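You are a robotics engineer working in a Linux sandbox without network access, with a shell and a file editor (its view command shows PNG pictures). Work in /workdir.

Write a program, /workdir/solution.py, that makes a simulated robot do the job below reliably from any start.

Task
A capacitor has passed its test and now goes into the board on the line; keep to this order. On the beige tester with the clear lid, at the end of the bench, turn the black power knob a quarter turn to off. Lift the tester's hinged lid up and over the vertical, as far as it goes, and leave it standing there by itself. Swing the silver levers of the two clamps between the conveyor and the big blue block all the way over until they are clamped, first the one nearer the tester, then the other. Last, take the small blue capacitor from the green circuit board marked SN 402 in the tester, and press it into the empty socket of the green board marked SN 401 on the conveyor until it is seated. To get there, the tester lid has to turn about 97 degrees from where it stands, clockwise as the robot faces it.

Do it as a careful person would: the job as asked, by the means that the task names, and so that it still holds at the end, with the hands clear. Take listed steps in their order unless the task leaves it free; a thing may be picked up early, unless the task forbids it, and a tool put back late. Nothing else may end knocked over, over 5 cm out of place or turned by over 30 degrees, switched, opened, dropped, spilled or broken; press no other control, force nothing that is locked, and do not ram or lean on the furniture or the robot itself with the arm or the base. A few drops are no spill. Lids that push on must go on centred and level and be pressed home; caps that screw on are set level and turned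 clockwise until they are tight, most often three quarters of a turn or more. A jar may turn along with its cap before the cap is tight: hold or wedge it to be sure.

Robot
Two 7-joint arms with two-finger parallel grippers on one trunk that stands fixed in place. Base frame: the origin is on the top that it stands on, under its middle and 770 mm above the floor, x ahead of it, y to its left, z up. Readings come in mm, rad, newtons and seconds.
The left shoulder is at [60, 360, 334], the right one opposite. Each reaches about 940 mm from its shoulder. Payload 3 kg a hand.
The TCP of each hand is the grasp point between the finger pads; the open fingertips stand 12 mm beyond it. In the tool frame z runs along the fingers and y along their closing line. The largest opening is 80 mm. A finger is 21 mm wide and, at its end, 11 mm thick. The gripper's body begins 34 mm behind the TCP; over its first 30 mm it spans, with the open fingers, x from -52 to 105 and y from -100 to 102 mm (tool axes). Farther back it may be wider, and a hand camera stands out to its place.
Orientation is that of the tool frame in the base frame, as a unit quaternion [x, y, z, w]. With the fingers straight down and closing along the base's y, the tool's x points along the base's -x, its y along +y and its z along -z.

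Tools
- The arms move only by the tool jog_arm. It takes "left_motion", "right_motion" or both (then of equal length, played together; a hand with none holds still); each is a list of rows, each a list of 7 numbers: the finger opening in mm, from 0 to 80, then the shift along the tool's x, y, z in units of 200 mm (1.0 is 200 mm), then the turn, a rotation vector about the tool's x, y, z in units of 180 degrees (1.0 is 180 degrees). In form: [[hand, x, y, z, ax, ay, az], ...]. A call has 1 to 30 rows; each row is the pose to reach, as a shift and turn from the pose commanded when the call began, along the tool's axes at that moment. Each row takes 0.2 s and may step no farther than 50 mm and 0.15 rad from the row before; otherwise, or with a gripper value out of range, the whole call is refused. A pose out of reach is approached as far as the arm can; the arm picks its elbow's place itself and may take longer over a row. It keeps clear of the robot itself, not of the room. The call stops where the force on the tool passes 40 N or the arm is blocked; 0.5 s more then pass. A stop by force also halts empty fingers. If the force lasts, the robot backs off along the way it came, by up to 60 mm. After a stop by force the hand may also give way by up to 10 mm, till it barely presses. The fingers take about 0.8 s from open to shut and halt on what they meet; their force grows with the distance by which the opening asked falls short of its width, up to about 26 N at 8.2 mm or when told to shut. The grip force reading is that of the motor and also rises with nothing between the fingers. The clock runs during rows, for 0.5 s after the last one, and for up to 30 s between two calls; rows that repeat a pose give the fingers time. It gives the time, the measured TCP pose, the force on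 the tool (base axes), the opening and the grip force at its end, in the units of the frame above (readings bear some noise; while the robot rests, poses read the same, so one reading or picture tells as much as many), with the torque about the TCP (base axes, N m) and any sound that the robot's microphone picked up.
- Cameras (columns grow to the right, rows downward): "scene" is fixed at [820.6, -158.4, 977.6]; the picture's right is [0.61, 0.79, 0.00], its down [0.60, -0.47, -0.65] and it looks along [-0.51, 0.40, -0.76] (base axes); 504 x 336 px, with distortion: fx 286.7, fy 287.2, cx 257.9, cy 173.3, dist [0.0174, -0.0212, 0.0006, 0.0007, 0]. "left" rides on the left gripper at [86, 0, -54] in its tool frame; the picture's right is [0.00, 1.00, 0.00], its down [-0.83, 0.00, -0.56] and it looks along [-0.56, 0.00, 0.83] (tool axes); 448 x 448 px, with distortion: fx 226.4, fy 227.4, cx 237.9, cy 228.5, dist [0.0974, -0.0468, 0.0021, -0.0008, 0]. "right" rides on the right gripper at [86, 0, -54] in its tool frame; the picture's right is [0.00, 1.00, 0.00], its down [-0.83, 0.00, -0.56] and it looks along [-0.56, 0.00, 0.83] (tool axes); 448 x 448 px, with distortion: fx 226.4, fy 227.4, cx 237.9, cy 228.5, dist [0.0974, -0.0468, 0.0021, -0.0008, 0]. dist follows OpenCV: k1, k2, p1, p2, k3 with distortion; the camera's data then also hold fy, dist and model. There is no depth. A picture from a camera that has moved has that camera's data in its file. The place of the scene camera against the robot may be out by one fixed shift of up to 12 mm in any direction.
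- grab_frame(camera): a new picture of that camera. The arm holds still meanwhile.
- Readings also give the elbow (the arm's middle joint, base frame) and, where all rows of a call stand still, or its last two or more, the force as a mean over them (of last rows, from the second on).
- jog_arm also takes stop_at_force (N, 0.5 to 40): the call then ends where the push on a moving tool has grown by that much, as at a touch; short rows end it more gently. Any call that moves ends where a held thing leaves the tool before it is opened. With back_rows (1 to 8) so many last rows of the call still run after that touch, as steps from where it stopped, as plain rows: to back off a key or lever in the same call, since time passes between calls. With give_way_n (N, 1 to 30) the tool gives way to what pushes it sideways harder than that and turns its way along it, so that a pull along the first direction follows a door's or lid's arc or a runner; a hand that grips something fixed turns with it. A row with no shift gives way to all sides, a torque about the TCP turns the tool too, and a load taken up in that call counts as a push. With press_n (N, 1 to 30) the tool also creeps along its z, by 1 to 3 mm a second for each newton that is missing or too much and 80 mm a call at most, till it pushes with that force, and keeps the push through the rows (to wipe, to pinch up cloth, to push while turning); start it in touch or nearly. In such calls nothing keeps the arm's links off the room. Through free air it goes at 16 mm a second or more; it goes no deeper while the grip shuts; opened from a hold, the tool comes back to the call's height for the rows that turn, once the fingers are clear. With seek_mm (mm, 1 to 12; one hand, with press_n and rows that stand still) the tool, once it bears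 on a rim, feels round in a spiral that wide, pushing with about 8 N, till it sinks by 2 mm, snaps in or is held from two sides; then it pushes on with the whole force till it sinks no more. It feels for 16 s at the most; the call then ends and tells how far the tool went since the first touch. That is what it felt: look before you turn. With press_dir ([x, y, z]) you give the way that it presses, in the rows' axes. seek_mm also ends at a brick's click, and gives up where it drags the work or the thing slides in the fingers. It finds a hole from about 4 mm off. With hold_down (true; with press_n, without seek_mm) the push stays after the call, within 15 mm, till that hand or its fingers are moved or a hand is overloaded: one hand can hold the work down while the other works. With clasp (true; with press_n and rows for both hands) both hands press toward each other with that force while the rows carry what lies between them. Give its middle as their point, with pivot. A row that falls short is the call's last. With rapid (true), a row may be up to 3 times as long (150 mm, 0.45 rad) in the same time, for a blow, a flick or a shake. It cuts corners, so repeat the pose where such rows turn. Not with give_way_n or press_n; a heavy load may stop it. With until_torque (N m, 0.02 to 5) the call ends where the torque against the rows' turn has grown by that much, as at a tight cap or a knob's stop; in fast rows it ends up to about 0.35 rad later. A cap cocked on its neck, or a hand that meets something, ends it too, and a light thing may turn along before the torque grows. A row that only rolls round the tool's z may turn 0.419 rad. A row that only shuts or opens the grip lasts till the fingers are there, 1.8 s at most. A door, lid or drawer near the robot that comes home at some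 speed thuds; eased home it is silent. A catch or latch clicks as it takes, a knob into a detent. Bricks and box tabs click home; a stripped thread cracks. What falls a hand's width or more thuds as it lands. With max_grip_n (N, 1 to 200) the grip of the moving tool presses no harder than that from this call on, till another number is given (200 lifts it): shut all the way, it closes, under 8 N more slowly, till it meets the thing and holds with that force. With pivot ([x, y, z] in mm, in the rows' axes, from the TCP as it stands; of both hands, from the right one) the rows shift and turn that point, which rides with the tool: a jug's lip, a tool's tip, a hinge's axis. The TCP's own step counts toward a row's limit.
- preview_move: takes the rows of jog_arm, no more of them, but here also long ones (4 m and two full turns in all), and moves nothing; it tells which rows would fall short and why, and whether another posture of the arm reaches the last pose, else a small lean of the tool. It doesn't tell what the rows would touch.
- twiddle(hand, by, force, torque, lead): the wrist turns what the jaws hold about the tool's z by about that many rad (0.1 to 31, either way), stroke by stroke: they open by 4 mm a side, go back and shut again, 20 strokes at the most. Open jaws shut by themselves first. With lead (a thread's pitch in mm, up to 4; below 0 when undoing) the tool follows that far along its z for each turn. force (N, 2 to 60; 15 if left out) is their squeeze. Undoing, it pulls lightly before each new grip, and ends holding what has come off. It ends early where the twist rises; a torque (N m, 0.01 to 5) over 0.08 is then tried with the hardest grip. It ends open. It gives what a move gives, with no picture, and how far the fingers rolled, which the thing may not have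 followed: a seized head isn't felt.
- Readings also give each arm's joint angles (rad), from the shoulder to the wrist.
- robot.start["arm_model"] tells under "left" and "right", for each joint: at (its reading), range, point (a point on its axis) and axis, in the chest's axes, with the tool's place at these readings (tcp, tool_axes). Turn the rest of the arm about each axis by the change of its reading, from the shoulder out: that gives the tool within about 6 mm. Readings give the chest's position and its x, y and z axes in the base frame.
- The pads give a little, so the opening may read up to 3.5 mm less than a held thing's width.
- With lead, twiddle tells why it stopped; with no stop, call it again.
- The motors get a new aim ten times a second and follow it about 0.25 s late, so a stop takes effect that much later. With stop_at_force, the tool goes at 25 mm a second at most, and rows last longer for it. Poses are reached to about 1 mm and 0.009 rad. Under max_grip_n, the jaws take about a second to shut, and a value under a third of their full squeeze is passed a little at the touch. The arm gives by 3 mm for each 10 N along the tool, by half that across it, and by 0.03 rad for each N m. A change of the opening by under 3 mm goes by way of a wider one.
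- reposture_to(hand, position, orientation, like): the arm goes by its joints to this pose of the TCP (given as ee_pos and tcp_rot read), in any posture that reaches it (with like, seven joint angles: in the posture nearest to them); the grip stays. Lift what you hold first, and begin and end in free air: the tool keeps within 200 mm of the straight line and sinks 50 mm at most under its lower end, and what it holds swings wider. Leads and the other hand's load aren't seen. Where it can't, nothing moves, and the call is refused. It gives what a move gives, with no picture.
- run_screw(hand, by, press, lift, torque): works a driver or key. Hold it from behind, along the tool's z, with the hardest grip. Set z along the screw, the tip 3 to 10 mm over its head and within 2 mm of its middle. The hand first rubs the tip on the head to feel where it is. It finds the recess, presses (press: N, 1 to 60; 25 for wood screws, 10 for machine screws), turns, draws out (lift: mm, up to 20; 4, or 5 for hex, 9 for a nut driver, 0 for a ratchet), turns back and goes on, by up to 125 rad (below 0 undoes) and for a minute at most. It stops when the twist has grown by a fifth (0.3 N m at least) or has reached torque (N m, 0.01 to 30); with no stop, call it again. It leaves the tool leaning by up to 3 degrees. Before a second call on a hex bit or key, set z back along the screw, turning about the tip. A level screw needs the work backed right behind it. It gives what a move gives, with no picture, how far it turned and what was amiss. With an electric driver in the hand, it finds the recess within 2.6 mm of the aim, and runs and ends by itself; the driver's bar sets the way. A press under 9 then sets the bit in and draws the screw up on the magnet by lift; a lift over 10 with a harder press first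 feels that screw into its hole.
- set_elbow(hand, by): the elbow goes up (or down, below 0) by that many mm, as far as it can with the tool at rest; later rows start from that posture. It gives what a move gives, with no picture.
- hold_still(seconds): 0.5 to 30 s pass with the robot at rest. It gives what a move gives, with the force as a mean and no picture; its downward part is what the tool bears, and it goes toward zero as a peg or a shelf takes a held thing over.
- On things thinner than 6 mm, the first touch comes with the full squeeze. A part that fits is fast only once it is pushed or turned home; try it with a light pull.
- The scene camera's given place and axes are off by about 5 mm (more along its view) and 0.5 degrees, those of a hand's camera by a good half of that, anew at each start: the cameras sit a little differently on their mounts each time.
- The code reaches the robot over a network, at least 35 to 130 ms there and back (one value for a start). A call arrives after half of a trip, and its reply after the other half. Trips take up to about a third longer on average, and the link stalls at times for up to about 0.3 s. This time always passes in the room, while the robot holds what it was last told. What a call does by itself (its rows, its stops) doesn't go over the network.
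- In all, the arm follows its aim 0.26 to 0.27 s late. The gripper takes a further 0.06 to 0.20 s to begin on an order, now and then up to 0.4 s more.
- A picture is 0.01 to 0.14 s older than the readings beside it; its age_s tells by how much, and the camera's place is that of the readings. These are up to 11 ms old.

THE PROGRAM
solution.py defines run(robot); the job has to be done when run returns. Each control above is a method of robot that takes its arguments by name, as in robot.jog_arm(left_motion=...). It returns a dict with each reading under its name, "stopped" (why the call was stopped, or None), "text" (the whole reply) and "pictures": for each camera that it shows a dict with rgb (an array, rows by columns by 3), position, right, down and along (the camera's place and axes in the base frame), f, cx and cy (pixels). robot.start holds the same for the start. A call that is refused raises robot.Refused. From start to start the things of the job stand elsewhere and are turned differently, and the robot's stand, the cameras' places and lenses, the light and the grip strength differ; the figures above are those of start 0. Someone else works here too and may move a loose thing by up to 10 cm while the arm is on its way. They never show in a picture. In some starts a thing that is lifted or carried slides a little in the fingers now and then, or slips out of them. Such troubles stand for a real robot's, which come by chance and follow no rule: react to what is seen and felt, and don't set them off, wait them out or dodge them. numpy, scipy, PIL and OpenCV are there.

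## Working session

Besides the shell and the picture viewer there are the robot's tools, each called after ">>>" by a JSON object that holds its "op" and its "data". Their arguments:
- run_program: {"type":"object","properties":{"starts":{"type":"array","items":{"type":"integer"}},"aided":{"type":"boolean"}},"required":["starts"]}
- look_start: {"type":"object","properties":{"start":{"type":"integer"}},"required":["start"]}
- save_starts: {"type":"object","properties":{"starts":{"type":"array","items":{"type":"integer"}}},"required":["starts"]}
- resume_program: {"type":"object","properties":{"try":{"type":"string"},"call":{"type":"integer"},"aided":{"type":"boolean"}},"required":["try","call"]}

Start 0 reads:
t: 0.0
left_ee_pos: [68.9, 779.7, 461.8]
left_tcp_rot: [0.0, 1.0, 0.0, 0.0]
left_force: [0.2, -0.2, 0.2]
left_torque: [-0.03, 0.01, -0.01]
left_finger_gap: 79.9
left_grip_force: 0.0
left_joint angles: [-1.396, -0.447, -0.126, 2.189, -0.054, 1.396, -1.499]
left_elbow: [38.9, 300.5, 655.9]
right_ee_pos: [525.5, 24.0, 417.8]
right_tcp_rot: [0.0, 1.0, 0.0, 0.0]
right_force: [-0.2, -0.4, -0.7]
right_torque: [0.03, 0.01, 0.0]
right_finger_gap: 79.7
right_grip_force: 0.0
right_joint angles: [0.609, 0.131, 0.086, 1.682, -0.012, 1.33, 0.698]
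right_elbow: [156.9, -283.3, 638.0]
chest position: [0.1, 0.1, 334.0]
chest axes: [[1.0, 0.0, 0.0], [0.0, 1.0, 0.0], [0.0, 0.0, 1.0]]
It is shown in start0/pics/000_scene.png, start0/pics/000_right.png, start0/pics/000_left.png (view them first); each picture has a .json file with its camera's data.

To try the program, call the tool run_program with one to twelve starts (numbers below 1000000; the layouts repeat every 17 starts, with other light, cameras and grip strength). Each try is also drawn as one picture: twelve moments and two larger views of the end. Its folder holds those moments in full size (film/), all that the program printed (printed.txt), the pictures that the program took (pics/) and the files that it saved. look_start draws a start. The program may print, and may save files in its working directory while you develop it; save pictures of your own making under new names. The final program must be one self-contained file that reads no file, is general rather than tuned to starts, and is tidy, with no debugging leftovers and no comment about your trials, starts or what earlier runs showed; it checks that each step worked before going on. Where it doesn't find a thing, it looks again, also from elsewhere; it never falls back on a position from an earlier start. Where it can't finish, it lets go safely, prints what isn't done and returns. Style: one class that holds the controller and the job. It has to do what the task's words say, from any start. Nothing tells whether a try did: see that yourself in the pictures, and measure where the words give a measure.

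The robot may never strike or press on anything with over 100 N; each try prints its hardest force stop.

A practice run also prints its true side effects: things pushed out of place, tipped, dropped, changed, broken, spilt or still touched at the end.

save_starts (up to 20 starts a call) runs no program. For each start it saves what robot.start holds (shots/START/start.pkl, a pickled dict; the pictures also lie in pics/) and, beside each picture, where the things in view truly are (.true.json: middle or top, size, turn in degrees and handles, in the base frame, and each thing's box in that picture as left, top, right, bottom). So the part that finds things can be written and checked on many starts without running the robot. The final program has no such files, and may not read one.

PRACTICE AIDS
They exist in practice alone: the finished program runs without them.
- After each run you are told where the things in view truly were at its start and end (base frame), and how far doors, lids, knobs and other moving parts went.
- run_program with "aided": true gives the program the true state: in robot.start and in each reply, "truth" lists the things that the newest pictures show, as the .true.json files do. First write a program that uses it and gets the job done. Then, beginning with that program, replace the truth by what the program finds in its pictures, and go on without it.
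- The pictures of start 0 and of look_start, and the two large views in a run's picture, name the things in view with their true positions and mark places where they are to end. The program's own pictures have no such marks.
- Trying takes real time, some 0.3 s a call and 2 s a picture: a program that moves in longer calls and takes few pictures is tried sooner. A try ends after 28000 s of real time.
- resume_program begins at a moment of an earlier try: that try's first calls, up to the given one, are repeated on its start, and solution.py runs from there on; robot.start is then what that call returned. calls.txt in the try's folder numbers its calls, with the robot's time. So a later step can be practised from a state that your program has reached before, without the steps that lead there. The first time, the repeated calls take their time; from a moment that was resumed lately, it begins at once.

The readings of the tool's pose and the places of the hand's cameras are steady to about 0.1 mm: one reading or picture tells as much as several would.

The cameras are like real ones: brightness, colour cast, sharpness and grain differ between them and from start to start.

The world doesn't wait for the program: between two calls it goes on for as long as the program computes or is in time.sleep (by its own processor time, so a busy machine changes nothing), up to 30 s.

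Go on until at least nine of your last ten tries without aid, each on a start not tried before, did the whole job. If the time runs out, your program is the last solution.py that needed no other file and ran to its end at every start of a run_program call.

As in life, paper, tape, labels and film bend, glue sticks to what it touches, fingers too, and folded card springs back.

```bash
cd /workdir; ls -laR . | head -50; cat start0/pics/*.json; nproc; free -g; python3 -c "import cv2, scipy, numpy; print(cv2.__version__, scipy.__version__, numpy.__version__)"
```

```text
.:
total 16
drwxr-xr-x  4 agent agent 4096 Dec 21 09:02 .
drwxr-xr-x 22 root  root  4096 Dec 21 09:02 ..
drwxr-xr-x  2 agent agent 4096 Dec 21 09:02 pics
drwxr-xr-x  3 agent agent 4096 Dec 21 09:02 start0

./pics:
total 8
drwxr-xr-x 2 agent agent 4096 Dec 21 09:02 .
drwxr-xr-x 4 agent agent 4096 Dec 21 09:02 ..

./start0:
total 12
drwxr-xr-x 3 agent agent 4096 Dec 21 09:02 .
drwxr-xr-x 4 agent agent 4096 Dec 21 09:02 ..
drwxr-xr-x 2 agent agent 4096 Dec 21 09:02 pics

./start0/pics:
total 752
drwxr-xr-x 2 agent agent   4096 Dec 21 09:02 .
drwxr-xr-x 3 agent agent   4096 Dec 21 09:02 ..
-rw-r--r-- 1 agent agent    271 Jan  1  1970 000_left.json
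-rw-r--r-- 1 agent agent 251631 Jan  1  1970 000_left.png
-rw-r--r-- 1 agent agent    271 Jan  1  1970 000_right.json
-rw-r--r-- 1 agent agent 242596 Jan  1  1970 000_right.png
-rw-r--r-- 1 agent agent    272 Jan  1  1970 000_scene.json
-rw-r--r-- 1 agent agent 247922 Jan  1  1970 000_scene.png
{"position": [-18.2, 779.8, 516.0], "right": [0.0001, 1.0, -0.0017], "down": [0.8262, 0.0009, 0.5634], "along": [0.5634, -0.0015, -0.8262], "f": 226.4, "cx": 237.9, "cy": 228.5, "fy": 227.4, "dist": [0.0974, -0.0468, 0.0021, -0.0008, 0], "model": "radial", "age_s": 0.03}{"position": [440.1, 23.9, 471.5], "right": [0.0001, 1.0, -0.0013], "down": [0.8262, 0.0006, 0.5634], "along": [0.5634, -0.0011, -0.8262], "f": 226.4, "cx": 237.9, "cy": 228.5, "fy": 227.4, "dist": [0.0974, -0.0468, 0.0021, -0.0008, 0], "model": "radial", "age_s": 0.031}{"position": [820.6, -158.4, 977.6], "right": [0.6136, 0.7896, 0.0], "down": [0.5997, -0.466, -0.6505], "along": [-0.5137, 0.3991, -0.7595], "f": 286.7, "cx": 257.9, "cy": 173.3, "fy": 287.2, "dist": [0.0174, -0.0212, 0.0006, 0.0007, 0], "model": "radial", "age_s": 0.018}2
               total        used        free      shared  buff/cache   available
Mem:               3           0           3           0           0           3
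Swap:              0           0           0
4.12.0 1.16.1 2.3.5
```

View /workdir/start0/pics/000_scene.png

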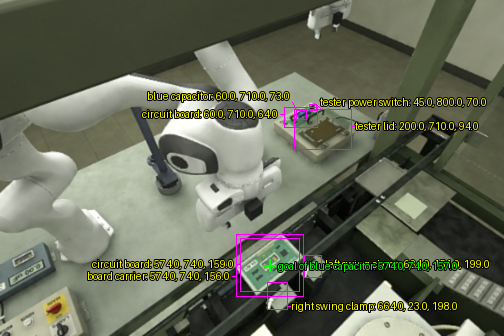

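View /workdir/start0/pics/000_right.png

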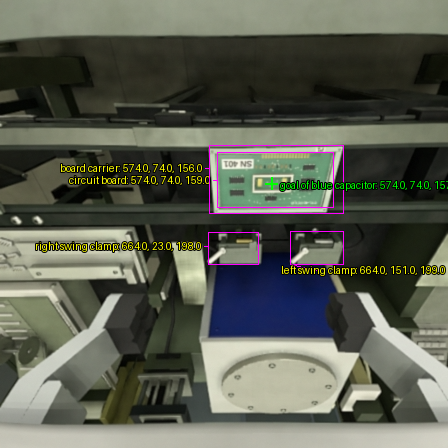

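View /workdir/start0/pics/000_left.png

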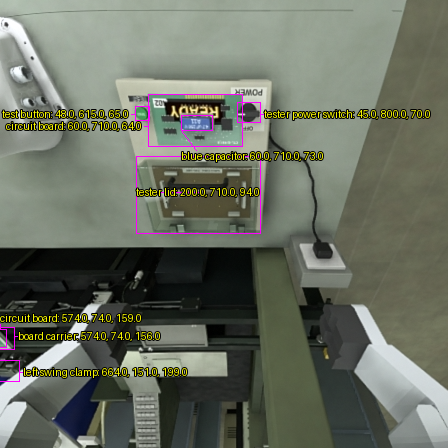

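>>> {"op": "save_starts", "data": {"starts": [0,1,2,3,4,5,6,7,8,9,10,11,12,13,14,15,16]}}

```text
shots/0: start.pkl, pics/000_scene.true.json, pics/000_right.true.json, pics/000_left.true.json
shots/1: start.pkl, pics/000_scene.true.json, pics/000_right.true.json, pics/000_left.true.json
shots/2: start.pkl, pics/000_scene.true.json, pics/000_right.true.json, pics/000_left.true.json
shots/3: start.pkl, pics/000_scene.true.json, pics/000_right.true.json, pics/000_left.true.json
shots/4: start.pkl, pics/000_scene.true.json, pics/000_right.true.json, pics/000_left.true.json
shots/5: start.pkl, pics/000_scene.true.json, pics/000_right.true.json, pics/000_left.true.json
shots/6: start.pkl, pics/000_scene.true.json, pics/000_right.true.json, pics/000_left.true.json
shots/7: start.pkl, pics/000_scene.true.json, pics/000_right.true.json, pics/000_left.true.json
shots/8: start.pkl, pics/000_scene.true.json, pics/000_right.true.json, pics/000_left.true.json
shots/9: start.pkl, pics/000_scene.true.json, pics/000_right.true.json, pics/000_left.true.json
shots/10: start.pkl, pics/000_scene.true.json, pics/000_right.true.json, pics/000_left.true.json
shots/11: start.pkl, pics/000_scene.true.json, pics/000_right.true.json, pics/000_left.true.json
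shots/12: start.pkl, pics/000_scene.true.json, pics/000_right.true.json, pics/000_left.true.json
shots/13: start.pkl, pics/000_scene.true.json, pics/000_right.true.json, pics/000_left.true.json
shots/14: start.pkl, pics/000_scene.true.json, pics/000_right.true.json, pics/000_left.true.json
shots/15: start.pkl, pics/000_scene.true.json, pics/000_right.true.json, pics/000_left.true.json
shots/16: start.pkl, pics/000_scene.true.json, pics/000_right.true.json, pics/000_left.true.json
```

```bash
cd /workdir; ls shots/0 shots/0/pics; for f in shots/0/pics/*.true.json; do echo $f; cat $f; echo; done; python3 -c "
import pickle
s=pickle.load(open('shots/0/start.pkl','rb'))
for k,v in s.items():
    if k=='pictures':
        for c,p in v.items(): print(c,{a:(b if a!='rgb' else b.shape) for a,b in p.items()})
    else: print(k,repr(v))
"
```

```text
shots/0:
pics
start.pkl

shots/0/pics:
000_left.json
000_left.png
000_left.true.json
000_right.json
000_right.png
000_right.true.json
000_scene.json
000_scene.png
000_scene.true.json
shots/0/pics/000_left.true.json
{"time_s": 0.0, "things": [{"name": "tester power switch", "centre": [45.0, 800.0, 70.0], "handles": [[45.0, 800.0, 75.0]], "moves": "turns", "axis": [0.0, 0.0, -1.0], "pivot": [45.0, 800.0, 60.0], "now": 90.0, "shut_open": [0.0, 90.0], "box": [237, 102, 260, 122]}, {"name": "tester lid", "centre": [200.0, 710.0, 94.0], "handles": [[150.0, 710.0, 138.0]], "moves": "turns", "axis": [0.0, 1.0, 0.0], "pivot": [287.0, 710.0, 70.0], "now": -0.0, "shut_open": [0.0, 100.0], "box": [136, 156, 260, 233]}, {"name": "left swing clamp", "centre": [664.0, 151.0, 199.0], "handles": [[676.0, 111.0, 212.0]], "moves": "turns", "axis": [0.0, 0.0, 1.0], "pivot": [667.0, 126.0, 198.0], "now": 0.0, "shut_open": [0.0, 58.0], "box": [-14, 360,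 19, 381]}, {"name": "right swing clamp", "centre": [664.0, 23.0, 198.0], "handles": [[676.0, -16.0, 210.0]], "moves": "turns", "axis": [0.0, 0.0, 1.0], "pivot": [667.0, -1.0, 196.0], "now": 0.0, "shut_open": [0.0, 58.0]}, {"name": "blue capacitor", "centre": [60.0, 710.0, 73.0], "size": [50.0, 19.0, 22.0], "yaw": -90.0, "tilt": 0, "foot_top_z": [62.0, 85.0], "box": [181, 115, 212, 130]}, {"name": "board SN 401 socket", "top": [574.0, 74.0, 157.0], "size": [52.0, 21.0], "yaw": -90.0}, {"name": "circuit board", "centre": [574.0, 74.0, 159.0], "size": [158.0, 82.0, 8.0], "yaw": -90.0, "tilt": 0, "foot_top_z": [155.0, 163.0], "box": [-17, 329, 6, 347]}, {"name": "board carrier", "centre": [574.0, 74.0, 156.0], "size": [178.0, 100.0, 9.0], "yaw": -90.0, "tilt": 0, "foot_top_z": [151.0, 160.0], "box": [-17, 327, 14, 349]}, {"name": "circuit board", "centre": [60.0, 710.0, 64.0], "size": [158.0, 82.0, 8.0], "yaw": -90.0, "tilt": 0, "foot_top_z": [59.0, 68.0], "box": [148, 94, 242, 146]}, {"name": "test button", "centre": [48.0, 615.0, 65.0], "handles": [[48.0, 615.0, 69.0]], "moves": "slides", "axis": [0.0, 0.0, -1.0], "now": -0.0, "shut_open": [0.0, 3.0], "box": [135, 106, 149, 120]}]}
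shots/0/pics/000_right.true.json
{"time_s": 0.0, "things": [{"name": "tester power switch", "centre": [45.0, 800.0, 70.0], "handles": [[45.0, 800.0, 75.0]], "moves": "turns", "axis": [0.0, 0.0, -1.0], "pivot": [45.0, 800.0, 60.0], "now": 90.0, "shut_open": [0.0, 90.0]}, {"name": "tester lid", "centre": [200.0, 710.0, 94.0], "handles": [[150.0, 710.0, 138.0]], "moves": "turns", "axis": [0.0, 1.0, 0.0], "pivot": [287.0, 710.0, 70.0], "now": -0.0, "shut_open": [0.0, 100.0]}, {"name": "left swing clamp", "centre": [664.0, 151.0, 199.0], "handles": [[676.0, 111.0, 212.0]], "moves": "turns", "axis": [0.0, 0.0, 1.0], "pivot": [667.0, 126.0, 198.0], "now": 0.0, "shut_open": [0.0, 58.0], "box": [290, 231, 343, 264]}, {"name": "right swing clamp", "centre": [664.0, 23.0, 198.0], "handles": [[676.0, -16.0, 210.0]], "moves": "turns", "axis": [0.0, 0.0, 1.0], "pivot": [667.0, -1.0, 196.0], "now": 0.0, "shut_open": [0.0, 58.0], "box": [208, 232, 258, 264]}, {"name": "blue capacitor", "centre": [60.0, 710.0, 73.0], "size": [50.0, 19.0, 22.0], "yaw": -90.0, "tilt": 0, "foot_top_z": [62.0, 85.0]}, {"name": "board SN 401 socket", "top": [574.0, 74.0, 157.0], "size": [52.0, 21.0], "yaw": -90.0}, {"name": "circuit board", "centre": [574.0, 74.0, 159.0], "size": [158.0, 82.0, 8.0], "yaw": -90.0, "tilt": 0, "foot_top_z": [155.0, 163.0], "box": [217, 152, 333, 207]}, {"name": "board carrier", "centre": [574.0, 74.0, 156.0], "size": [178.0, 100.0, 9.0], "yaw": -90.0, "tilt": 0, "foot_top_z": [151.0, 160.0], "box": [209, 145, 343, 213]}, {"name": "circuit board", "centre": [60.0, 710.0, 64.0], "size": [158.0, 82.0, 8.0], "yaw": -90.0, "tilt": 0, "foot_top_z": [59.0, 68.0]}, {"name": "test button", "centre": [48.0, 615.0, 65.0], "handles": [[48.0, 615.0, 69.0]], "moves": "slides", "axis": [0.0, 0.0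, -1.0], "now": -0.0, "shut_open": [0.0, 3.0]}]}
shots/0/pics/000_scene.true.json
{"time_s": 0.0, "things": [{"name": "tester power switch", "centre": [45.0, 800.0, 70.0], "handles": [[45.0, 800.0, 75.0]], "moves": "turns", "axis": [0.0, 0.0, -1.0], "pivot": [45.0, 800.0, 60.0], "now": 90.0, "shut_open": [0.0, 90.0], "box": [309, 104, 316, 110]}, {"name": "tester lid", "centre": [200.0, 710.0, 94.0], "handles": [[150.0, 710.0, 138.0]], "moves": "turns", "axis": [0.0, 1.0, 0.0], "pivot": [287.0, 710.0, 70.0], "now": -0.0, "shut_open": [0.0, 100.0], "box": [294, 109, 351, 149]}, {"name": "left swing clamp", "centre": [664.0, 151.0, 199.0], "handles": [[676.0, 111.0, 212.0]], "moves": "turns", "axis": [0.0, 0.0, 1.0], "pivot": [667.0, 126.0, 198.0], "now": 0.0, "shut_open": [0.0, 58.0], "box": [304, 255, 321, 277]}, {"name": "right swing clamp", "centre": [664.0, 23.0, 198.0], "handles": [[676.0, -16.0, 210.0]], "moves": "turns", "axis": [0.0, 0.0, 1.0], "pivot": [667.0, -1.0, 196.0], "now": 0.0, "shut_open": [0.0, 58.0], "box": [267, 282, 287, 309]}, {"name": "blue capacitor", "centre": [60.0, 710.0, 73.0], "size": [50.0, 19.0, 22.0], "yaw": -90.0, "tilt": 0, "foot_top_z": [62.0, 85.0], "box": [296, 110, 306, 119]}, {"name": "board SN 401 socket", "top": [574.0, 74.0, 157.0], "size": [52.0, 21.0], "yaw": -90.0}, {"name": "circuit board", "centre": [574.0, 74.0, 159.0], "size": [158.0, 82.0, 8.0], "yaw": -90.0, "tilt": 0, "foot_top_z": [155.0, 163.0], "box": [240, 238, 299, 291]}, {"name": "board carrier", "centre": [574.0, 74.0, 156.0], "size": [178.0, 100.0, 9.0], "yaw": -90.0, "tilt": 0, "foot_top_z": [151.0, 160.0], "box": [236, 234, 303, 296]}, {"name": "circuit board", "centre": [60.0, 710.0, 64.0], "size": [158.0, 82.0, 8.0], "yaw": -90.0, "tilt": 0, "foot_top_z": [59.0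, 68.0], "box": [284, 107, 317, 127]}, {"name": "test button", "centre": [48.0, 615.0, 65.0], "handles": [[48.0, 615.0, 69.0]], "moves": "slides", "axis": [0.0, 0.0, -1.0], "now": -0.0, "shut_open": [0.0, 3.0]}]}
stopped None
text 't: 0.0\nleft_ee_pos: [68.9, 779.7, 461.8]\nleft_tcp_rot: [0.0, 1.0, 0.0, 0.0]\nleft_force: [0.2, -0.2, 0.2]\nleft_torque: [-0.03, 0.01, -0.01]\nleft_finger_gap: 79.9\nleft_grip_force: 0.0\nleft_joint angles: [-1.396, -0.447, -0.126, 2.189, -0.054, 1.396, -1.499]\nleft_elbow: [38.9, 300.5, 655.9]\nright_ee_pos: [525.5, 24.0, 417.8]\nright_tcp_rot: [0.0, 1.0, 0.0, 0.0]\nright_force: [-0.2, -0.4, -0.7]\nright_torque: [0.03, 0.01, 0.0]\nright_finger_gap: 79.7\nright_grip_force: 0.0\nright_joint angles: [0.609, 0.131, 0.086, 1.682, -0.012, 1.33, 0.698]\nright_elbow: [156.9, -283.3, 638.0]\nchest position: [0.1, 0.1, 334.0]\nchest axes: [[1.0, 0.0, 0.0], [0.0, 1.0, 0.0], [0.0, 0.0, 1.0]]'
t 0.0
left_ee_pos [68.9, 779.7, 461.8]
left_tcp_rot [0.0, 1.0, 0.0, 0.0]
left_force [0.2, -0.2, 0.2]
left_torque [-0.03, 0.01, -0.01]
left_finger_gap 79.9
left_grip_force 0.0
left_joint angles [-1.396, -0.447, -0.126, 2.189, -0.054, 1.396, -1.499]
left_elbow [38.9, 300.5, 655.9]
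right_ee_pos [525.5, 24.0, 417.8]
right_tcp_rot [0.0, 1.0, 0.0, 0.0]
right_force [-0.2, -0.4, -0.7]
right_torque [0.03, 0.01, 0.0]
right_finger_gap 79.7
right_grip_force 0.0
right_joint angles [0.609, 0.131, 0.086, 1.682, -0.012, 1.33, 0.698]
right_elbow [156.9, -283.3, 638.0]
chest position [0.1, 0.1, 334.0]
chest axes [[1.0, 0.0, 0.0], [0.0, 1.0, 0.0], [0.0, 0.0, 1.0]]
scene {'position': array([ 820.6, -158.4,  977.6]), 'right': array([0.6136, 0.7896, 0.    ]), 'down': array([ 0.5997, -0.466 , -0.6505]), 'along': array([-0.5137,  0.3991, -0.7595]), 'f': 286.7, 'cx': 257.9, 'cy': 173.3, 'fy': 287.2, 'dist': array([ 0.0174, -0.0212,  0.0006,  0.0007,  0.    ]), 'model': 'radial', 'age_s': 0.018, 'rgb': (336, 504, 3)}
right {'position': array([440.1,  23.9, 471.5]), 'right': array([ 1.0e-04,  1.0e+00, -1.3e-03]), 'down': array([8.262e-01, 6.000e-04, 5.634e-01]), 'along': array([ 0.5634, -0.0011, -0.8262]), 'f': 226.4, 'cx': 237.9, 'cy': 228.5, 'fy': 227.4, 'dist': array([ 0.0974, -0.0468,  0.0021, -0.0008,  0.    ]), 'model': 'radial', 'age_s': 0.031, 'rgb': (448, 448, 3)}
left {'position': array([-18.2, 779.8, 516. ]), 'right': array([ 1.0e-04,  1.0e+00, -1.7e-03]), 'down': array([0.8262, 0.0009, 0.5634]), 'along': array([ 0.5634, -0.0015, -0.8262]), 'f': 226.4, 'cx': 237.9, 'cy': 228.5, 'fy': 227.4, 'dist': array([ 0.0974, -0.0468,  0.0021, -0.0008,  0.    ]), 'model': 'radial', 'age_s': 0.03, 'rgb': (448, 448, 3)}
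arm_model {'left': {'at': [-1.39557, -0.44628, -0.12549, 2.18882, -0.05498, 1.39644, -1.49924], 'range': [[-2.86234, 2.86234], [-1.72788, 1.72788], [-2.86234, 2.86234], [0.10472, 3.03687], [-2.86234, 2.86234], [-0.57596, 3.12414], [-3.64774, 2.07694]], 'point': [[60.0, 360.0, 0.0], [60.0, 360.0, 0.0], [36.2, 225.7, 285.1], [38.9, 300.2, 320.4], [62.5, 692.0, 334.9], [62.5, 692.0, 334.9], [68.7, 779.8, 227.9]], 'axis': [[0.0, 0.0, -1.0], [-0.9847, 0.1743, 0.0], [0.0752, 0.425, -0.9021], [-0.9966, 0.0618, -0.054], [-0.0703, -0.9823, 0.1736], [-0.9974, 0.0714, 0.0001], [0.0001, 0.0001, 1.0]], 'slides': [False, False, False, False, False, False, False], 'tcp': [68.7, 779.8, 127.9], 'tool_axes': [[-1.0, 0.0, 0.0001], [0.0, 1.0, -0.0001], [-0.0001, -0.0001, -1.0]]}, 'right': {'at': [0.60999, 0.13055, 0.08552, 1.68215, -0.01152, 1.32942, 0.69761], 'range': [[-2.86234, 2.86234], [-1.72788, 1.72788], [-2.86234, 2.86234], [0.10472, 3.03687], [-2.86234, 2.86234], [-0.57596, 3.12414], [-3.64774, 2.07694]], 'point': [[60.0, -360.0, 0.0], [60.0, -360.0, 0.0], [93.7, -336.4, 313.3], [156.5, -284.0, 302.6], [458.0, -32.5, 290.9], [458.0, -32.5, 290.9], [525.4, 24.0, 183.9]], 'axis': [[0.0, 0.0, 1.0], [-0.5728, 0.8197, 0.0], [0.1068, 0.0746, 0.9915], [-0.6402, 0.7681, 0.0111], [0.7442, 0.6237, -0.2392], [-0.6424, 0.7664, 0.0], [-0.0001, 0.0, -1.0]], 'slides': [False, False, False, False, False, False, False], 'tcp': [525.4, 24.0, 83.9], 'tool_axes': [[-1.0, 0.0, 0.0001], [0.0, 1.0, 0.0], [-0.0001, 0.0, -1.0]]}}
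```

```bash
cd /workdir; cat > tbl.py <<'E'
import json,pickle
for s in range(17):
    T={}
    for c in ['scene','left','right']:
        for t in json.load(open(f'shots/{s}/pics/000_{c}.true.json'))['things']:
            k=t['name']
            if k=='circuit board': k+=str(int(t['centre'][2]>110))
            T[k]=t
    st=pickle.load(open(f'shots/{s}/start.pkl','rb'))
    print('==',s,st['left_ee_pos'],st['left_tcp_rot'],st['right_ee_pos'],st['right_tcp_rot'],st['chest position'],st['pictures']['scene']['position'])
    for k,t in T.items():
        print('   ',k,{a:b for a,b in t.items() if a not in('name','box','moves','size','foot_top_z','tilt','shut_open')})
E
python3 tbl.py
```

```text
== 0 [68.9, 779.7, 461.8] [0.0, 1.0, 0.0, 0.0] [525.5, 24.0, 417.8] [0.0, 1.0, 0.0, 0.0] [0.1, 0.1, 334.0] [ 820.6 -158.4  977.6]
    tester power switch {'centre': [45.0, 800.0, 70.0], 'handles': [[45.0, 800.0, 75.0]], 'axis': [0.0, 0.0, -1.0], 'pivot': [45.0, 800.0, 60.0], 'now': 90.0}
    tester lid {'centre': [200.0, 710.0, 94.0], 'handles': [[150.0, 710.0, 138.0]], 'axis': [0.0, 1.0, 0.0], 'pivot': [287.0, 710.0, 70.0], 'now': -0.0}
    left swing clamp {'centre': [664.0, 151.0, 199.0], 'handles': [[676.0, 111.0, 212.0]], 'axis': [0.0, 0.0, 1.0], 'pivot': [667.0, 126.0, 198.0], 'now': 0.0}
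    right swing clamp {'centre': [664.0, 23.0, 198.0], 'handles': [[676.0, -16.0, 210.0]], 'axis': [0.0, 0.0, 1.0], 'pivot': [667.0, -1.0, 196.0], 'now': 0.0}
    blue capacitor {'centre': [60.0, 710.0, 73.0], 'yaw': -90.0}
    board SN 401 socket {'top': [574.0, 74.0, 157.0], 'yaw': -90.0}
    circuit board1 {'centre': [574.0, 74.0, 159.0], 'yaw': -90.0}
    board carrier {'centre': [574.0, 74.0, 156.0], 'yaw': -90.0}
    circuit board0 {'centre': [60.0, 710.0, 64.0], 'yaw': -90.0}
    test button {'centre': [48.0, 615.0, 65.0], 'handles': [[48.0, 615.0, 69.0]], 'axis': [0.0, 0.0, -1.0], 'now': -0.0}
== 1 [68.9, 779.7, 461.2] [0.0, 1.0, 0.0, 0.0] [481.7, 57.6, 441.6] [0.0, 1.0, 0.0, 0.0] [0.1, -0.1, 333.9] [1008.8  -54.6  811.4]
    tester power switch {'centre': [-5.0, 800.0, 70.0], 'handles': [[-5.0, 800.0, 75.0]], 'axis': [0.0, 0.0, -1.0], 'pivot': [-5.0, 800.0, 60.0], 'now': 90.0}
    tester lid {'centre': [150.0, 710.0, 94.0], 'handles': [[100.0, 710.0, 138.0]], 'axis': [0.0, 1.0, 0.0], 'pivot': [237.0, 710.0, 70.0], 'now': -0.0}
    left swing clamp {'centre': [614.0, 151.0, 199.0], 'handles': [[626.0, 111.0, 212.0]], 'axis': [0.0, 0.0, 1.0], 'pivot': [617.0, 126.0, 198.0], 'now': 0.0}
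    right swing clamp {'centre': [614.0, 23.0, 198.0], 'handles': [[626.0, -16.0, 210.0]], 'axis': [0.0, 0.0, 1.0], 'pivot': [617.0, -1.0, 196.0], 'now': 0.0}
    blue capacitor {'centre': [-3.0, 710.0, 73.0], 'yaw': -90.0}
    board SN 401 socket {'top': [524.0, 74.0, 157.0], 'yaw': -90.0}
    circuit board1 {'centre': [524.0, 74.0, 159.0], 'yaw': -90.0}
    board carrier {'centre': [524.0, 74.0, 156.0], 'yaw': -90.0}
    circuit board0 {'centre': [-3.0, 710.0, 64.0], 'yaw': -90.0}
    test button {'centre': [-2.0, 615.0, 65.0], 'handles': [[-2.0, 615.0, 69.0]], 'axis': [0.0, 0.0, -1.0], 'now': -0.0}
== 2 [381.3, 409.9, 459.4] [0.0, 1.0, 0.0, 0.0] [554.3, 13.1, 394.7] [0.0, 1.0, 0.0, 0.0] [-0.1, 0.1, 334.1] [-226.4 1053.3  753.5]
    tester power switch {'centre': [45.0, 800.0, 70.0], 'handles': [[45.0, 800.0, 75.0]], 'axis': [0.0, 0.0, -1.0], 'pivot': [45.0, 800.0, 60.0], 'now': 90.0}
    tester lid {'centre': [200.0, 710.0, 94.0], 'handles': [[150.0, 710.0, 138.0]], 'axis': [0.0, 1.0, 0.0], 'pivot': [287.0, 710.0, 70.0], 'now': -0.0}
    left swing clamp {'centre': [664.0, 151.0, 199.0], 'handles': [[676.0, 111.0, 212.0]], 'axis': [0.0, 0.0, 1.0], 'pivot': [667.0, 126.0, 198.0], 'now': 0.0}
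    right swing clamp {'centre': [664.0, 23.0, 198.0], 'handles': [[676.0, -16.0, 210.0]], 'axis': [0.0, 0.0, 1.0], 'pivot': [667.0, -1.0, 196.0], 'now': 0.0}
    blue capacitor {'centre': [42.0, 710.0, 73.0], 'yaw': -90.0}
    board SN 401 socket {'top': [574.0, 74.0, 157.0], 'yaw': -90.0}
    circuit board1 {'centre': [574.0, 74.0, 159.0], 'yaw': -90.0}
    board carrier {'centre': [574.0, 609.0, 156.0], 'yaw': -90.0}
== 3 [68.8, 779.8, 452.6] [0.0, 1.0, 0.0, 0.0] [483.5, 39.7, 397.5] [0.0, 1.0, 0.0, 0.0] [-0.1, 0.0, 333.9] [1018.9   17.5  838.7]
    tester power switch {'centre': [-5.0, 800.0, 70.0], 'handles': [[-5.0, 800.0, 75.0]], 'axis': [0.0, 0.0, -1.0], 'pivot': [-5.0, 800.0, 60.0], 'now': 90.0}
    tester lid {'centre': [150.0, 710.0, 94.0], 'handles': [[100.0, 710.0, 138.0]], 'axis': [0.0, 1.0, 0.0], 'pivot': [237.0, 710.0, 70.0], 'now': -0.0}
    left swing clamp {'centre': [614.0, 151.0, 199.0], 'handles': [[626.0, 111.0, 212.0]], 'axis': [0.0, 0.0, 1.0], 'pivot': [617.0, 126.0, 198.0], 'now': 0.0}
    right swing clamp {'centre': [614.0, 23.0, 198.0], 'handles': [[626.0, -16.0, 210.0]], 'axis': [0.0, 0.0, 1.0], 'pivot': [617.0, -1.0, 196.0], 'now': 0.0}
    blue capacitor {'centre': [19.0, 710.0, 73.0], 'yaw': -90.0}
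    board SN 401 socket {'top': [524.0, 74.0, 157.0], 'yaw': -90.0}
    circuit board1 {'centre': [524.0, 74.0, 159.0], 'yaw': -90.0}
    board carrier {'centre': [524.0, 74.0, 156.0], 'yaw': -90.0}
    circuit board0 {'centre': [19.0, 710.0, 64.0], 'yaw': -90.0}
    test button {'centre': [-2.0, 615.0, 65.0], 'handles': [[-2.0, 615.0, 69.0]], 'axis': [0.0, 0.0, -1.0], 'now': -0.0}
== 4 [68.8, 779.8, 460.1] [0.0, 1.0, 0.0, 0.0] [586.5, 31.7, 383.2] [0.0, 1.0, 0.0, 0.0] [0.1, 0.1, 333.9] [ 857.6  451.6 1059.3]
    tester power switch {'centre': [-5.0, 800.0, 70.0], 'handles': [[-5.0, 800.0, 75.0]], 'axis': [0.0, 0.0, -1.0], 'pivot': [-5.0, 800.0, 60.0], 'now': 90.0}
    tester lid {'centre': [150.0, 710.0, 94.0], 'handles': [[100.0, 710.0, 138.0]], 'axis': [0.0, 1.0, 0.0], 'pivot': [237.0, 710.0, 70.0], 'now': -0.0}
    left swing clamp {'centre': [614.0, 151.0, 199.0], 'handles': [[626.0, 111.0, 212.0]], 'axis': [0.0, 0.0, 1.0], 'pivot': [617.0, 126.0, 198.0], 'now': 0.0}
    right swing clamp {'centre': [614.0, 23.0, 198.0], 'handles': [[626.0, -16.0, 210.0]], 'axis': [0.0, 0.0, 1.0], 'pivot': [617.0, -1.0, 196.0], 'now': 0.0}
    blue capacitor {'centre': [-9.0, 710.0, 74.0], 'yaw': -90.0}
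    board SN 401 socket {'top': [524.0, 74.0, 157.0], 'yaw': -90.0}
    circuit board1 {'centre': [524.0, 74.0, 159.0], 'yaw': -90.0}
    board carrier {'centre': [524.0, 74.0, 156.0], 'yaw': -90.0}
    left socket contact {'centre': [524.0, 100.0, 159.0], 'axis': [0.0, 1.0, 0.0], 'now': -0.0}
    left clamp piston {'centre': [605.0, 176.0, 170.0], 'axis': [0.0, 0.0, -1.0], 'now': -0.0}
    circuit board0 {'centre': [-9.0, 710.0, 64.0], 'yaw': -90.0}
    test button {'centre': [-2.0, 615.0, 65.0], 'handles': [[-2.0, 615.0, 69.0]], 'axis': [0.0, 0.0, -1.0], 'now': -0.0}
== 5 [68.9, 779.7, 487.5] [0.0, 1.0, 0.0, 0.0] [484.2, 28.3, 480.0] [0.0, 1.0, 0.0, 0.0] [-0.1, -0.0, 334.0] [1119.2  371.3  803.6]
    tester power switch {'centre': [45.0, 750.0, 70.0], 'handles': [[45.0, 750.0, 75.0]], 'axis': [0.0, 0.0, -1.0], 'pivot': [45.0, 750.0, 60.0], 'now': 90.0}
    tester lid {'centre': [200.0, 660.0, 94.0], 'handles': [[150.0, 660.0, 138.0]], 'axis': [0.0, 1.0, 0.0], 'pivot': [287.0, 660.0, 70.0], 'now': -0.0}
    left swing clamp {'centre': [664.0, 101.0, 199.0], 'handles': [[676.0, 61.0, 212.0]], 'axis': [0.0, 0.0, 1.0], 'pivot': [667.0, 76.0, 198.0], 'now': 0.0}
    right swing clamp {'centre': [664.0, -27.0, 198.0], 'handles': [[676.0, -66.0, 210.0]], 'axis': [0.0, 0.0, 1.0], 'pivot': [667.0, -51.0, 196.0], 'now': 0.0}
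    blue capacitor {'centre': [42.0, 660.0, 73.0], 'yaw': -90.0}
    board SN 401 socket {'top': [574.0, 24.0, 157.0], 'yaw': -90.0}
    circuit board1 {'centre': [574.0, 24.0, 159.0], 'yaw': -90.0}
    board carrier {'centre': [574.0, 24.0, 156.0], 'yaw': -90.0}
    circuit board0 {'centre': [42.0, 660.0, 64.0], 'yaw': -90.0}
== 6 [68.9, 779.7, 482.2] [0.0, 1.0, 0.0, 0.0] [479.0, 76.5, 404.2] [0.0, 1.0, 0.0, 0.0] [0.2, -0.0, 333.8] [1025.8  -28.5  803.9]
    tester power switch {'centre': [-5.0, 800.0, 70.0], 'handles': [[-5.0, 800.0, 75.0]], 'axis': [0.0, 0.0, -1.0], 'pivot': [-5.0, 800.0, 60.0], 'now': 90.0}
    tester lid {'centre': [150.0, 710.0, 94.0], 'handles': [[100.0, 710.0, 138.0]], 'axis': [0.0, 1.0, 0.0], 'pivot': [237.0, 710.0, 70.0], 'now': -0.0}
    left swing clamp {'centre': [614.0, 151.0, 199.0], 'handles': [[626.0, 111.0, 212.0]], 'axis': [0.0, 0.0, 1.0], 'pivot': [617.0, 126.0, 198.0], 'now': 0.0}
    right swing clamp {'centre': [614.0, 23.0, 198.0], 'handles': [[626.0, -16.0, 210.0]], 'axis': [0.0, 0.0, 1.0], 'pivot': [617.0, -1.0, 196.0], 'now': 0.0}
    blue capacitor {'centre': [-15.0, 710.0, 73.0], 'yaw': -90.0}
    board SN 401 socket {'top': [524.0, 74.0, 157.0], 'yaw': -90.0}
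    circuit board1 {'centre': [524.0, 74.0, 159.0], 'yaw': -90.0}
    board carrier {'centre': [524.0, 74.0, 156.0], 'yaw': -90.0}
    circuit board0 {'centre': [-15.0, 710.0, 64.0], 'yaw': -90.0}
== 7 [68.7, 779.8, 454.1] [0.0, 1.0, 0.0, 0.0] [511.4, 99.3, 455.3] [0.0, 1.0, 0.0, 0.0] [-0.2, 0.2, 334.0] [1005.6 -112.   770.8]
    tester power switch {'centre': [-5.0, 800.0, 70.0], 'handles': [[-5.0, 800.0, 75.0]], 'axis': [0.0, 0.0, -1.0], 'pivot': [-5.0, 800.0, 60.0], 'now': 90.0}
    tester lid {'centre': [150.0, 710.0, 94.0], 'handles': [[100.0, 710.0, 138.0]], 'axis': [0.0, 1.0, 0.0], 'pivot': [237.0, 710.0, 70.0], 'now': -0.0}
    left swing clamp {'centre': [614.0, 151.0, 199.0], 'handles': [[626.0, 111.0, 212.0]], 'axis': [0.0, 0.0, 1.0], 'pivot': [617.0, 126.0, 198.0], 'now': 0.0}
    right swing clamp {'centre': [614.0, 23.0, 198.0], 'handles': [[626.0, -16.0, 210.0]], 'axis': [0.0, 0.0, 1.0], 'pivot': [617.0, -1.0, 196.0], 'now': 0.0}
    blue capacitor {'centre': [23.0, 710.0, 73.0], 'yaw': -90.0}
    board SN 401 socket {'top': [524.0, 74.0, 157.0], 'yaw': -90.0}
    circuit board1 {'centre': [524.0, 74.0, 159.0], 'yaw': -90.0}
    board carrier {'centre': [524.0, 74.0, 156.0], 'yaw': -90.0}
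    circuit board0 {'centre': [23.0, 710.0, 64.0], 'yaw': -90.0}
    test button {'centre': [-2.0, 615.0, 65.0], 'handles': [[-2.0, 615.0, 69.0]], 'axis': [0.0, 0.0, -1.0], 'now': -0.0}
== 8 [68.9, 779.6, 411.6] [0.0, 1.0, 0.0, 0.0] [479.4, 73.5, 472.3] [0.0, 1.0, 0.0, 0.0] [-0.1, 0.1, 334.1] [878.5 -77.7 952.9]
    tester power switch {'centre': [-5.0, 800.0, 70.0], 'handles': [[-5.0, 800.0, 75.0]], 'axis': [0.0, 0.0, -1.0], 'pivot': [-5.0, 800.0, 60.0], 'now': 90.0}
    tester lid {'centre': [150.0, 710.0, 94.0], 'handles': [[100.0, 710.0, 138.0]], 'axis': [0.0, 1.0, 0.0], 'pivot': [237.0, 710.0, 70.0], 'now': -0.0}
    left swing clamp {'centre': [614.0, 151.0, 199.0], 'handles': [[626.0, 111.0, 212.0]], 'axis': [0.0, 0.0, 1.0], 'pivot': [617.0, 126.0, 198.0], 'now': 0.0}
    right swing clamp {'centre': [614.0, 23.0, 198.0], 'handles': [[626.0, -16.0, 210.0]], 'axis': [0.0, 0.0, 1.0], 'pivot': [617.0, -1.0, 196.0], 'now': 0.0}
    blue capacitor {'centre': [-16.0, 710.0, 73.0], 'yaw': -90.0}
    board SN 401 socket {'top': [524.0, 74.0, 157.0], 'yaw': -90.0}
    circuit board1 {'centre': [524.0, 74.0, 159.0], 'yaw': -90.0}
    board carrier {'centre': [524.0, 74.0, 156.0], 'yaw': -90.0}
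    circuit board0 {'centre': [-16.0, 710.0, 64.0], 'yaw': -90.0}
    test button {'centre': [-2.0, 615.0, 65.0], 'handles': [[-2.0, 615.0, 69.0]], 'axis': [0.0, 0.0, -1.0], 'now': -0.0}
    board tester plug {'centre': [288.0, 980.0, 95.0], 'yaw': -90.0}
    board tester cord {'centre': [157.0, 936.0, 10.0], 'corners': [[277.0, 980.0, 65.0], [277.0, 980.0, 29.0], [20.0, 844.0, 20.0], [20.0, 844.0, 20.0]], 'top_z': 65.0}
== 9 [69.0, 779.9, 446.1] [0.0, 1.0, 0.0, 0.0] [482.1, 52.8, 423.7] [0.0, 1.0, 0.0, 0.0] [-0.1, -0.0, 334.0] [ 882.5 -203.5  855.9]
    tester power switch {'centre': [-5.0, 800.0, 70.0], 'handles': [[-5.0, 800.0, 75.0]], 'axis': [0.0, 0.0, -1.0], 'pivot': [-5.0, 800.0, 60.0], 'now': 90.0}
    tester lid {'centre': [150.0, 710.0, 94.0], 'handles': [[100.0, 710.0, 138.0]], 'axis': [0.0, 1.0, 0.0], 'pivot': [237.0, 710.0, 70.0], 'now': -0.0}
    left swing clamp {'centre': [614.0, 151.0, 199.0], 'handles': [[626.0, 111.0, 212.0]], 'axis': [0.0, 0.0, 1.0], 'pivot': [617.0, 126.0, 198.0], 'now': 0.0}
    right swing clamp {'centre': [614.0, 23.0, 198.0], 'handles': [[626.0, -16.0, 210.0]], 'axis': [0.0, 0.0, 1.0], 'pivot': [617.0, -1.0, 196.0], 'now': 0.0}
    blue capacitor {'centre': [33.0, 710.0, 74.0], 'yaw': -90.0}
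    board SN 401 socket {'top': [524.0, 74.0, 157.0], 'yaw': -90.0}
    circuit board1 {'centre': [524.0, 74.0, 159.0], 'yaw': -90.0}
    board carrier {'centre': [524.0, 74.0, 156.0], 'yaw': -90.0}
    circuit board0 {'centre': [33.0, 710.0, 64.0], 'yaw': -90.0}
    test button {'centre': [-2.0, 615.0, 65.0], 'handles': [[-2.0, 615.0, 69.0]], 'axis': [0.0, 0.0, -1.0], 'now': -0.0}
== 10 [69.0, 779.6, 474.6] [0.0, 1.0, 0.0, 0.0] [574.5, 29.7, 380.3] [0.0, 1.0, 0.0, 0.0] [-0.0, -0.1, 334.1] [ 893.3  160.9 1056.1]
    tester power switch {'centre': [45.0, 800.0, 70.0], 'handles': [[45.0, 800.0, 75.0]], 'axis': [0.0, 0.0, -1.0], 'pivot': [45.0, 800.0, 60.0], 'now': 90.0}
    tester lid {'centre': [200.0, 710.0, 94.0], 'handles': [[150.0, 710.0, 138.0]], 'axis': [0.0, 1.0, 0.0], 'pivot': [287.0, 710.0, 70.0], 'now': -0.0}
    left swing clamp {'centre': [664.0, 151.0, 199.0], 'handles': [[676.0, 111.0, 212.0]], 'axis': [0.0, 0.0, 1.0], 'pivot': [667.0, 126.0, 198.0], 'now': 0.0}
    right swing clamp {'centre': [664.0, 23.0, 198.0], 'handles': [[676.0, -16.0, 210.0]], 'axis': [0.0, 0.0, 1.0], 'pivot': [667.0, -1.0, 196.0], 'now': 0.0}
    blue capacitor {'centre': [35.0, 710.0, 73.0], 'yaw': -90.0}
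    board SN 401 socket {'top': [574.0, 74.0, 157.0], 'yaw': -90.0}
    circuit board1 {'centre': [574.0, 74.0, 159.0], 'yaw': -90.0}
    board carrier {'centre': [574.0, 74.0, 156.0], 'yaw': -90.0}
    circuit board0 {'centre': [35.0, 710.0, 64.0], 'yaw': -90.0}
    test button {'centre': [48.0, 615.0, 65.0], 'handles': [[48.0, 615.0, 69.0]], 'axis': [0.0, 0.0, -1.0], 'now': -0.0}
== 11 [68.8, 779.7, 470.1] [0.0, 1.0, 0.0, 0.0] [482.4, 52.0, 466.5] [0.0, 1.0, 0.0, 0.0] [0.0, -0.1, 333.9] [ 885.4 -168.9  873.6]
    tester power switch {'centre': [-5.0, 750.0, 70.0], 'handles': [[-5.0, 750.0, 75.0]], 'axis': [0.0, 0.0, -1.0], 'pivot': [-5.0, 750.0, 60.0], 'now': 90.0}
    tester lid {'centre': [150.0, 660.0, 94.0], 'handles': [[100.0, 660.0, 138.0]], 'axis': [0.0, 1.0, 0.0], 'pivot': [237.0, 660.0, 70.0], 'now': -0.0}
    left swing clamp {'centre': [614.0, 101.0, 199.0], 'handles': [[626.0, 61.0, 212.0]], 'axis': [0.0, 0.0, 1.0], 'pivot': [617.0, 76.0, 198.0], 'now': 0.0}
    right swing clamp {'centre': [614.0, -27.0, 198.0], 'handles': [[626.0, -66.0, 210.0]], 'axis': [0.0, 0.0, 1.0], 'pivot': [617.0, -51.0, 196.0], 'now': 0.0}
    blue capacitor {'centre': [-6.0, 660.0, 73.0], 'yaw': -90.0}
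    board SN 401 socket {'top': [524.0, 24.0, 157.0], 'yaw': -90.0}
    circuit board1 {'centre': [524.0, 24.0, 159.0], 'yaw': -90.0}
    board carrier {'centre': [524.0, 24.0, 156.0], 'yaw': -90.0}
    circuit board0 {'centre': [-6.0, 660.0, 64.0], 'yaw': -90.0}
== 12 [68.8, 779.9, 461.5] [0.0, 1.0, 0.0, 0.0] [477.2, 87.2, 454.7] [0.0, 1.0, 0.0, 0.0] [-0.1, -0.1, 334.1] [ 118.7 1183.7  767.4]
    tester power switch {'centre': [45.0, 800.0, 70.0], 'handles': [[45.0, 800.0, 75.0]], 'axis': [0.0, 0.0, -1.0], 'pivot': [45.0, 800.0, 60.0], 'now': 90.0}
    tester lid {'centre': [200.0, 710.0, 94.0], 'handles': [[150.0, 710.0, 138.0]], 'axis': [0.0, 1.0, 0.0], 'pivot': [287.0, 710.0, 70.0], 'now': -0.0}
    left swing clamp {'centre': [664.0, 151.0, 199.0], 'handles': [[676.0, 111.0, 212.0]], 'axis': [0.0, 0.0, 1.0], 'pivot': [667.0, 126.0, 198.0], 'now': 0.0}
    right swing clamp {'centre': [664.0, 23.0, 198.0], 'handles': [[676.0, -16.0, 210.0]], 'axis': [0.0, 0.0, 1.0], 'pivot': [667.0, -1.0, 196.0], 'now': 0.0}
    blue capacitor {'centre': [67.0, 710.0, 73.0], 'yaw': -90.0}
    board SN 401 socket {'top': [574.0, 74.0, 157.0], 'yaw': -90.0}
    circuit board1 {'centre': [574.0, 74.0, 159.0], 'yaw': -90.0}
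    board carrier {'centre': [574.0, 74.0, 156.0], 'yaw': -90.0}
    circuit board0 {'centre': [67.0, 710.0, 64.0], 'yaw': -90.0}
    test button {'centre': [48.0, 615.0, 65.0], 'handles': [[48.0, 615.0, 69.0]], 'axis': [0.0, 0.0, -1.0], 'now': -0.0}
== 13 [68.9, 779.8, 398.2] [0.0, 1.0, 0.0, 0.0] [484.8, 15.7, 406.0] [0.0, 1.0, 0.0, 0.0] [-0.2, 0.1, 334.1] [ 879.5  430.7 1044.5]
    tester power switch {'centre': [-5.0, 800.0, 70.0], 'handles': [[-5.0, 800.0, 75.0]], 'axis': [0.0, 0.0, -1.0], 'pivot': [-5.0, 800.0, 60.0], 'now': 90.0}
    tester lid {'centre': [150.0, 710.0, 94.0], 'handles': [[100.0, 710.0, 138.0]], 'axis': [0.0, 1.0, 0.0], 'pivot': [237.0, 710.0, 70.0], 'now': -0.0}
    left swing clamp {'centre': [614.0, 151.0, 199.0], 'handles': [[626.0, 111.0, 212.0]], 'axis': [0.0, 0.0, 1.0], 'pivot': [617.0, 126.0, 198.0], 'now': 0.0}
    right swing clamp {'centre': [614.0, 23.0, 198.0], 'handles': [[626.0, -16.0, 210.0]], 'axis': [0.0, 0.0, 1.0], 'pivot': [617.0, -1.0, 196.0], 'now': 0.0}
    blue capacitor {'centre': [-4.0, 710.0, 73.0], 'yaw': -90.0}
    board SN 401 socket {'top': [524.0, 74.0, 157.0], 'yaw': -90.0}
    circuit board1 {'centre': [524.0, 74.0, 159.0], 'yaw': -90.0}
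    board carrier {'centre': [524.0, 74.0, 156.0], 'yaw': -90.0}
    circuit board0 {'centre': [-4.0, 710.0, 64.0], 'yaw': -90.0}
    test button {'centre': [-2.0, 615.0, 65.0], 'handles': [[-2.0, 615.0, 69.0]], 'axis': [0.0, 0.0, -1.0], 'now': -0.0}
    board tester plug {'centre': [288.0, 980.0, 95.0], 'yaw': -90.0}
    board tester cord {'centre': [157.0, 936.0, 10.0], 'corners': [[277.0, 980.0, 65.0], [277.0, 980.0, 29.0], [20.0, 844.0, 20.0], [20.0, 844.0, 20.0]], 'top_z': 65.0}
== 14 [69.0, 779.7, 487.4] [0.0, 1.0, 0.0, 0.0] [540.3, 96.3, 380.6] [0.0, 1.0, 0.0, 0.0] [-0.1, 0.0, 333.8] [ 891.6 -185.8 1352.5]
    tester power switch {'centre': [-5.0, 750.0, 70.0], 'handles': [[-5.0, 750.0, 75.0]], 'axis': [0.0, 0.0, -1.0], 'pivot': [-5.0, 750.0, 60.0], 'now': 90.0}
    tester lid {'centre': [150.0, 660.0, 94.0], 'handles': [[100.0, 660.0, 138.0]], 'axis': [0.0, 1.0, 0.0], 'pivot': [237.0, 660.0, 70.0], 'now': -0.0}
    left swing clamp {'centre': [614.0, 101.0, 199.0], 'handles': [[626.0, 61.0, 212.0]], 'axis': [0.0, 0.0, 1.0], 'pivot': [617.0, 76.0, 198.0], 'now': 0.0}
    right swing clamp {'centre': [614.0, -27.0, 198.0], 'handles': [[626.0, -66.0, 210.0]], 'axis': [0.0, 0.0, 1.0], 'pivot': [617.0, -51.0, 196.0], 'now': 0.0}
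    blue capacitor {'centre': [6.0, 660.0, 73.0], 'yaw': -90.0}
    board SN 401 socket {'top': [524.0, 24.0, 157.0], 'yaw': -90.0}
    circuit board1 {'centre': [524.0, 24.0, 159.0], 'yaw': -90.0}
    board carrier {'centre': [524.0, 24.0, 156.0], 'yaw': -90.0}
    right socket contact {'centre': [524.0, -2.0, 159.0], 'axis': [0.0, -1.0, 0.0], 'now': -0.0}
    circuit board0 {'centre': [6.0, 660.0, 64.0], 'yaw': -90.0}
== 15 [69.0, 779.7, 456.9] [0.0, 1.0, 0.0, 0.0] [484.6, 13.8, 454.2] [0.0, 1.0, 0.0, 0.0] [-0.0, 0.0, 333.9] [-109.2 1354.7 1090. ]
    tester power switch {'centre': [-5.0, 800.0, 70.0], 'handles': [[-5.0, 800.0, 75.0]], 'axis': [0.0, 0.0, -1.0], 'pivot': [-5.0, 800.0, 60.0], 'now': 90.0}
    tester lid {'centre': [150.0, 710.0, 94.0], 'handles': [[100.0, 710.0, 138.0]], 'axis': [0.0, 1.0, 0.0], 'pivot': [237.0, 710.0, 70.0], 'now': -0.0}
    left swing clamp {'centre': [614.0, 151.0, 199.0], 'handles': [[626.0, 111.0, 212.0]], 'axis': [0.0, 0.0, 1.0], 'pivot': [617.0, 126.0, 198.0], 'now': 0.0}
    right swing clamp {'centre': [614.0, 23.0, 198.0], 'handles': [[626.0, -16.0, 210.0]], 'axis': [0.0, 0.0, 1.0], 'pivot': [617.0, -1.0, 196.0], 'now': 0.0}
    blue capacitor {'centre': [-4.0, 710.0, 73.0], 'yaw': -90.0}
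    board SN 401 socket {'top': [524.0, 74.0, 157.0], 'yaw': -90.0}
    circuit board1 {'centre': [524.0, 74.0, 159.0], 'yaw': -90.0}
    board carrier {'centre': [524.0, 74.0, 156.0], 'yaw': -90.0}
    circuit board0 {'centre': [-4.0, 710.0, 64.0], 'yaw': -90.0}
    test button {'centre': [-2.0, 615.0, 65.0], 'handles': [[-2.0, 615.0, 69.0]], 'axis': [0.0, 0.0, -1.0], 'now': -0.0}
== 16 [332.5, 406.5, 406.9] [0.0, 1.0, 0.0, 0.0] [478.4, 80.5, 428.8] [0.0, 1.0, 0.0, 0.0] [0.0, -0.1, 333.9] [1027.9  137.5  863.3]
    tester power switch {'centre': [-5.0, 750.0, 70.0], 'handles': [[-5.0, 750.0, 75.0]], 'axis': [0.0, 0.0, -1.0], 'pivot': [-5.0, 750.0, 60.0], 'now': 90.0}
    tester lid {'centre': [150.0, 660.0, 94.0], 'handles': [[100.0, 660.0, 138.0]], 'axis': [0.0, 1.0, 0.0], 'pivot': [237.0, 660.0, 70.0], 'now': -0.0}
    left swing clamp {'centre': [614.0, 101.0, 199.0], 'handles': [[626.0, 61.0, 212.0]], 'axis': [0.0, 0.0, 1.0], 'pivot': [617.0, 76.0, 198.0], 'now': 0.0}
    right swing clamp {'centre': [614.0, -27.0, 198.0], 'handles': [[626.0, -66.0, 210.0]], 'axis': [0.0, 0.0, 1.0], 'pivot': [617.0, -51.0, 196.0], 'now': 0.0}
    blue capacitor {'centre': [6.0, 660.0, 73.0], 'yaw': -90.0}
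    board SN 401 socket {'top': [524.0, 24.0, 157.0], 'yaw': -90.0}
    circuit board1 {'centre': [524.0, 24.0, 159.0], 'yaw': -90.0}
    board carrier {'centre': [524.0, 559.0, 156.0], 'yaw': -90.0}
```

```bash
cd /workdir; mkdir -p v; cat > mont.py <<'E'
import pickle,cv2,numpy as np,sys
for cam in ['left','right','scene']:
    ims=[]
    for s in range(17):
        st=pickle.load(open(f'shots/{s}/start.pkl','rb'))
        im=st['pictures'][cam]['rgb'][:,:,::-1].copy()
        cv2.putText(im,str(s),(5,25),0,0.8,(0,0,255),2)
        ims.append(im)
    ims.append(ims[0]*0)
    for k in range(2):
        cv2.imwrite(f'v/m_{cam}{k}.png',np.vstack([np.hstack(ims[9*k+3*r:9*k+3*r+3]) for r in range(3)]))
E
python3 mont.py
```

```text
(no output)
```

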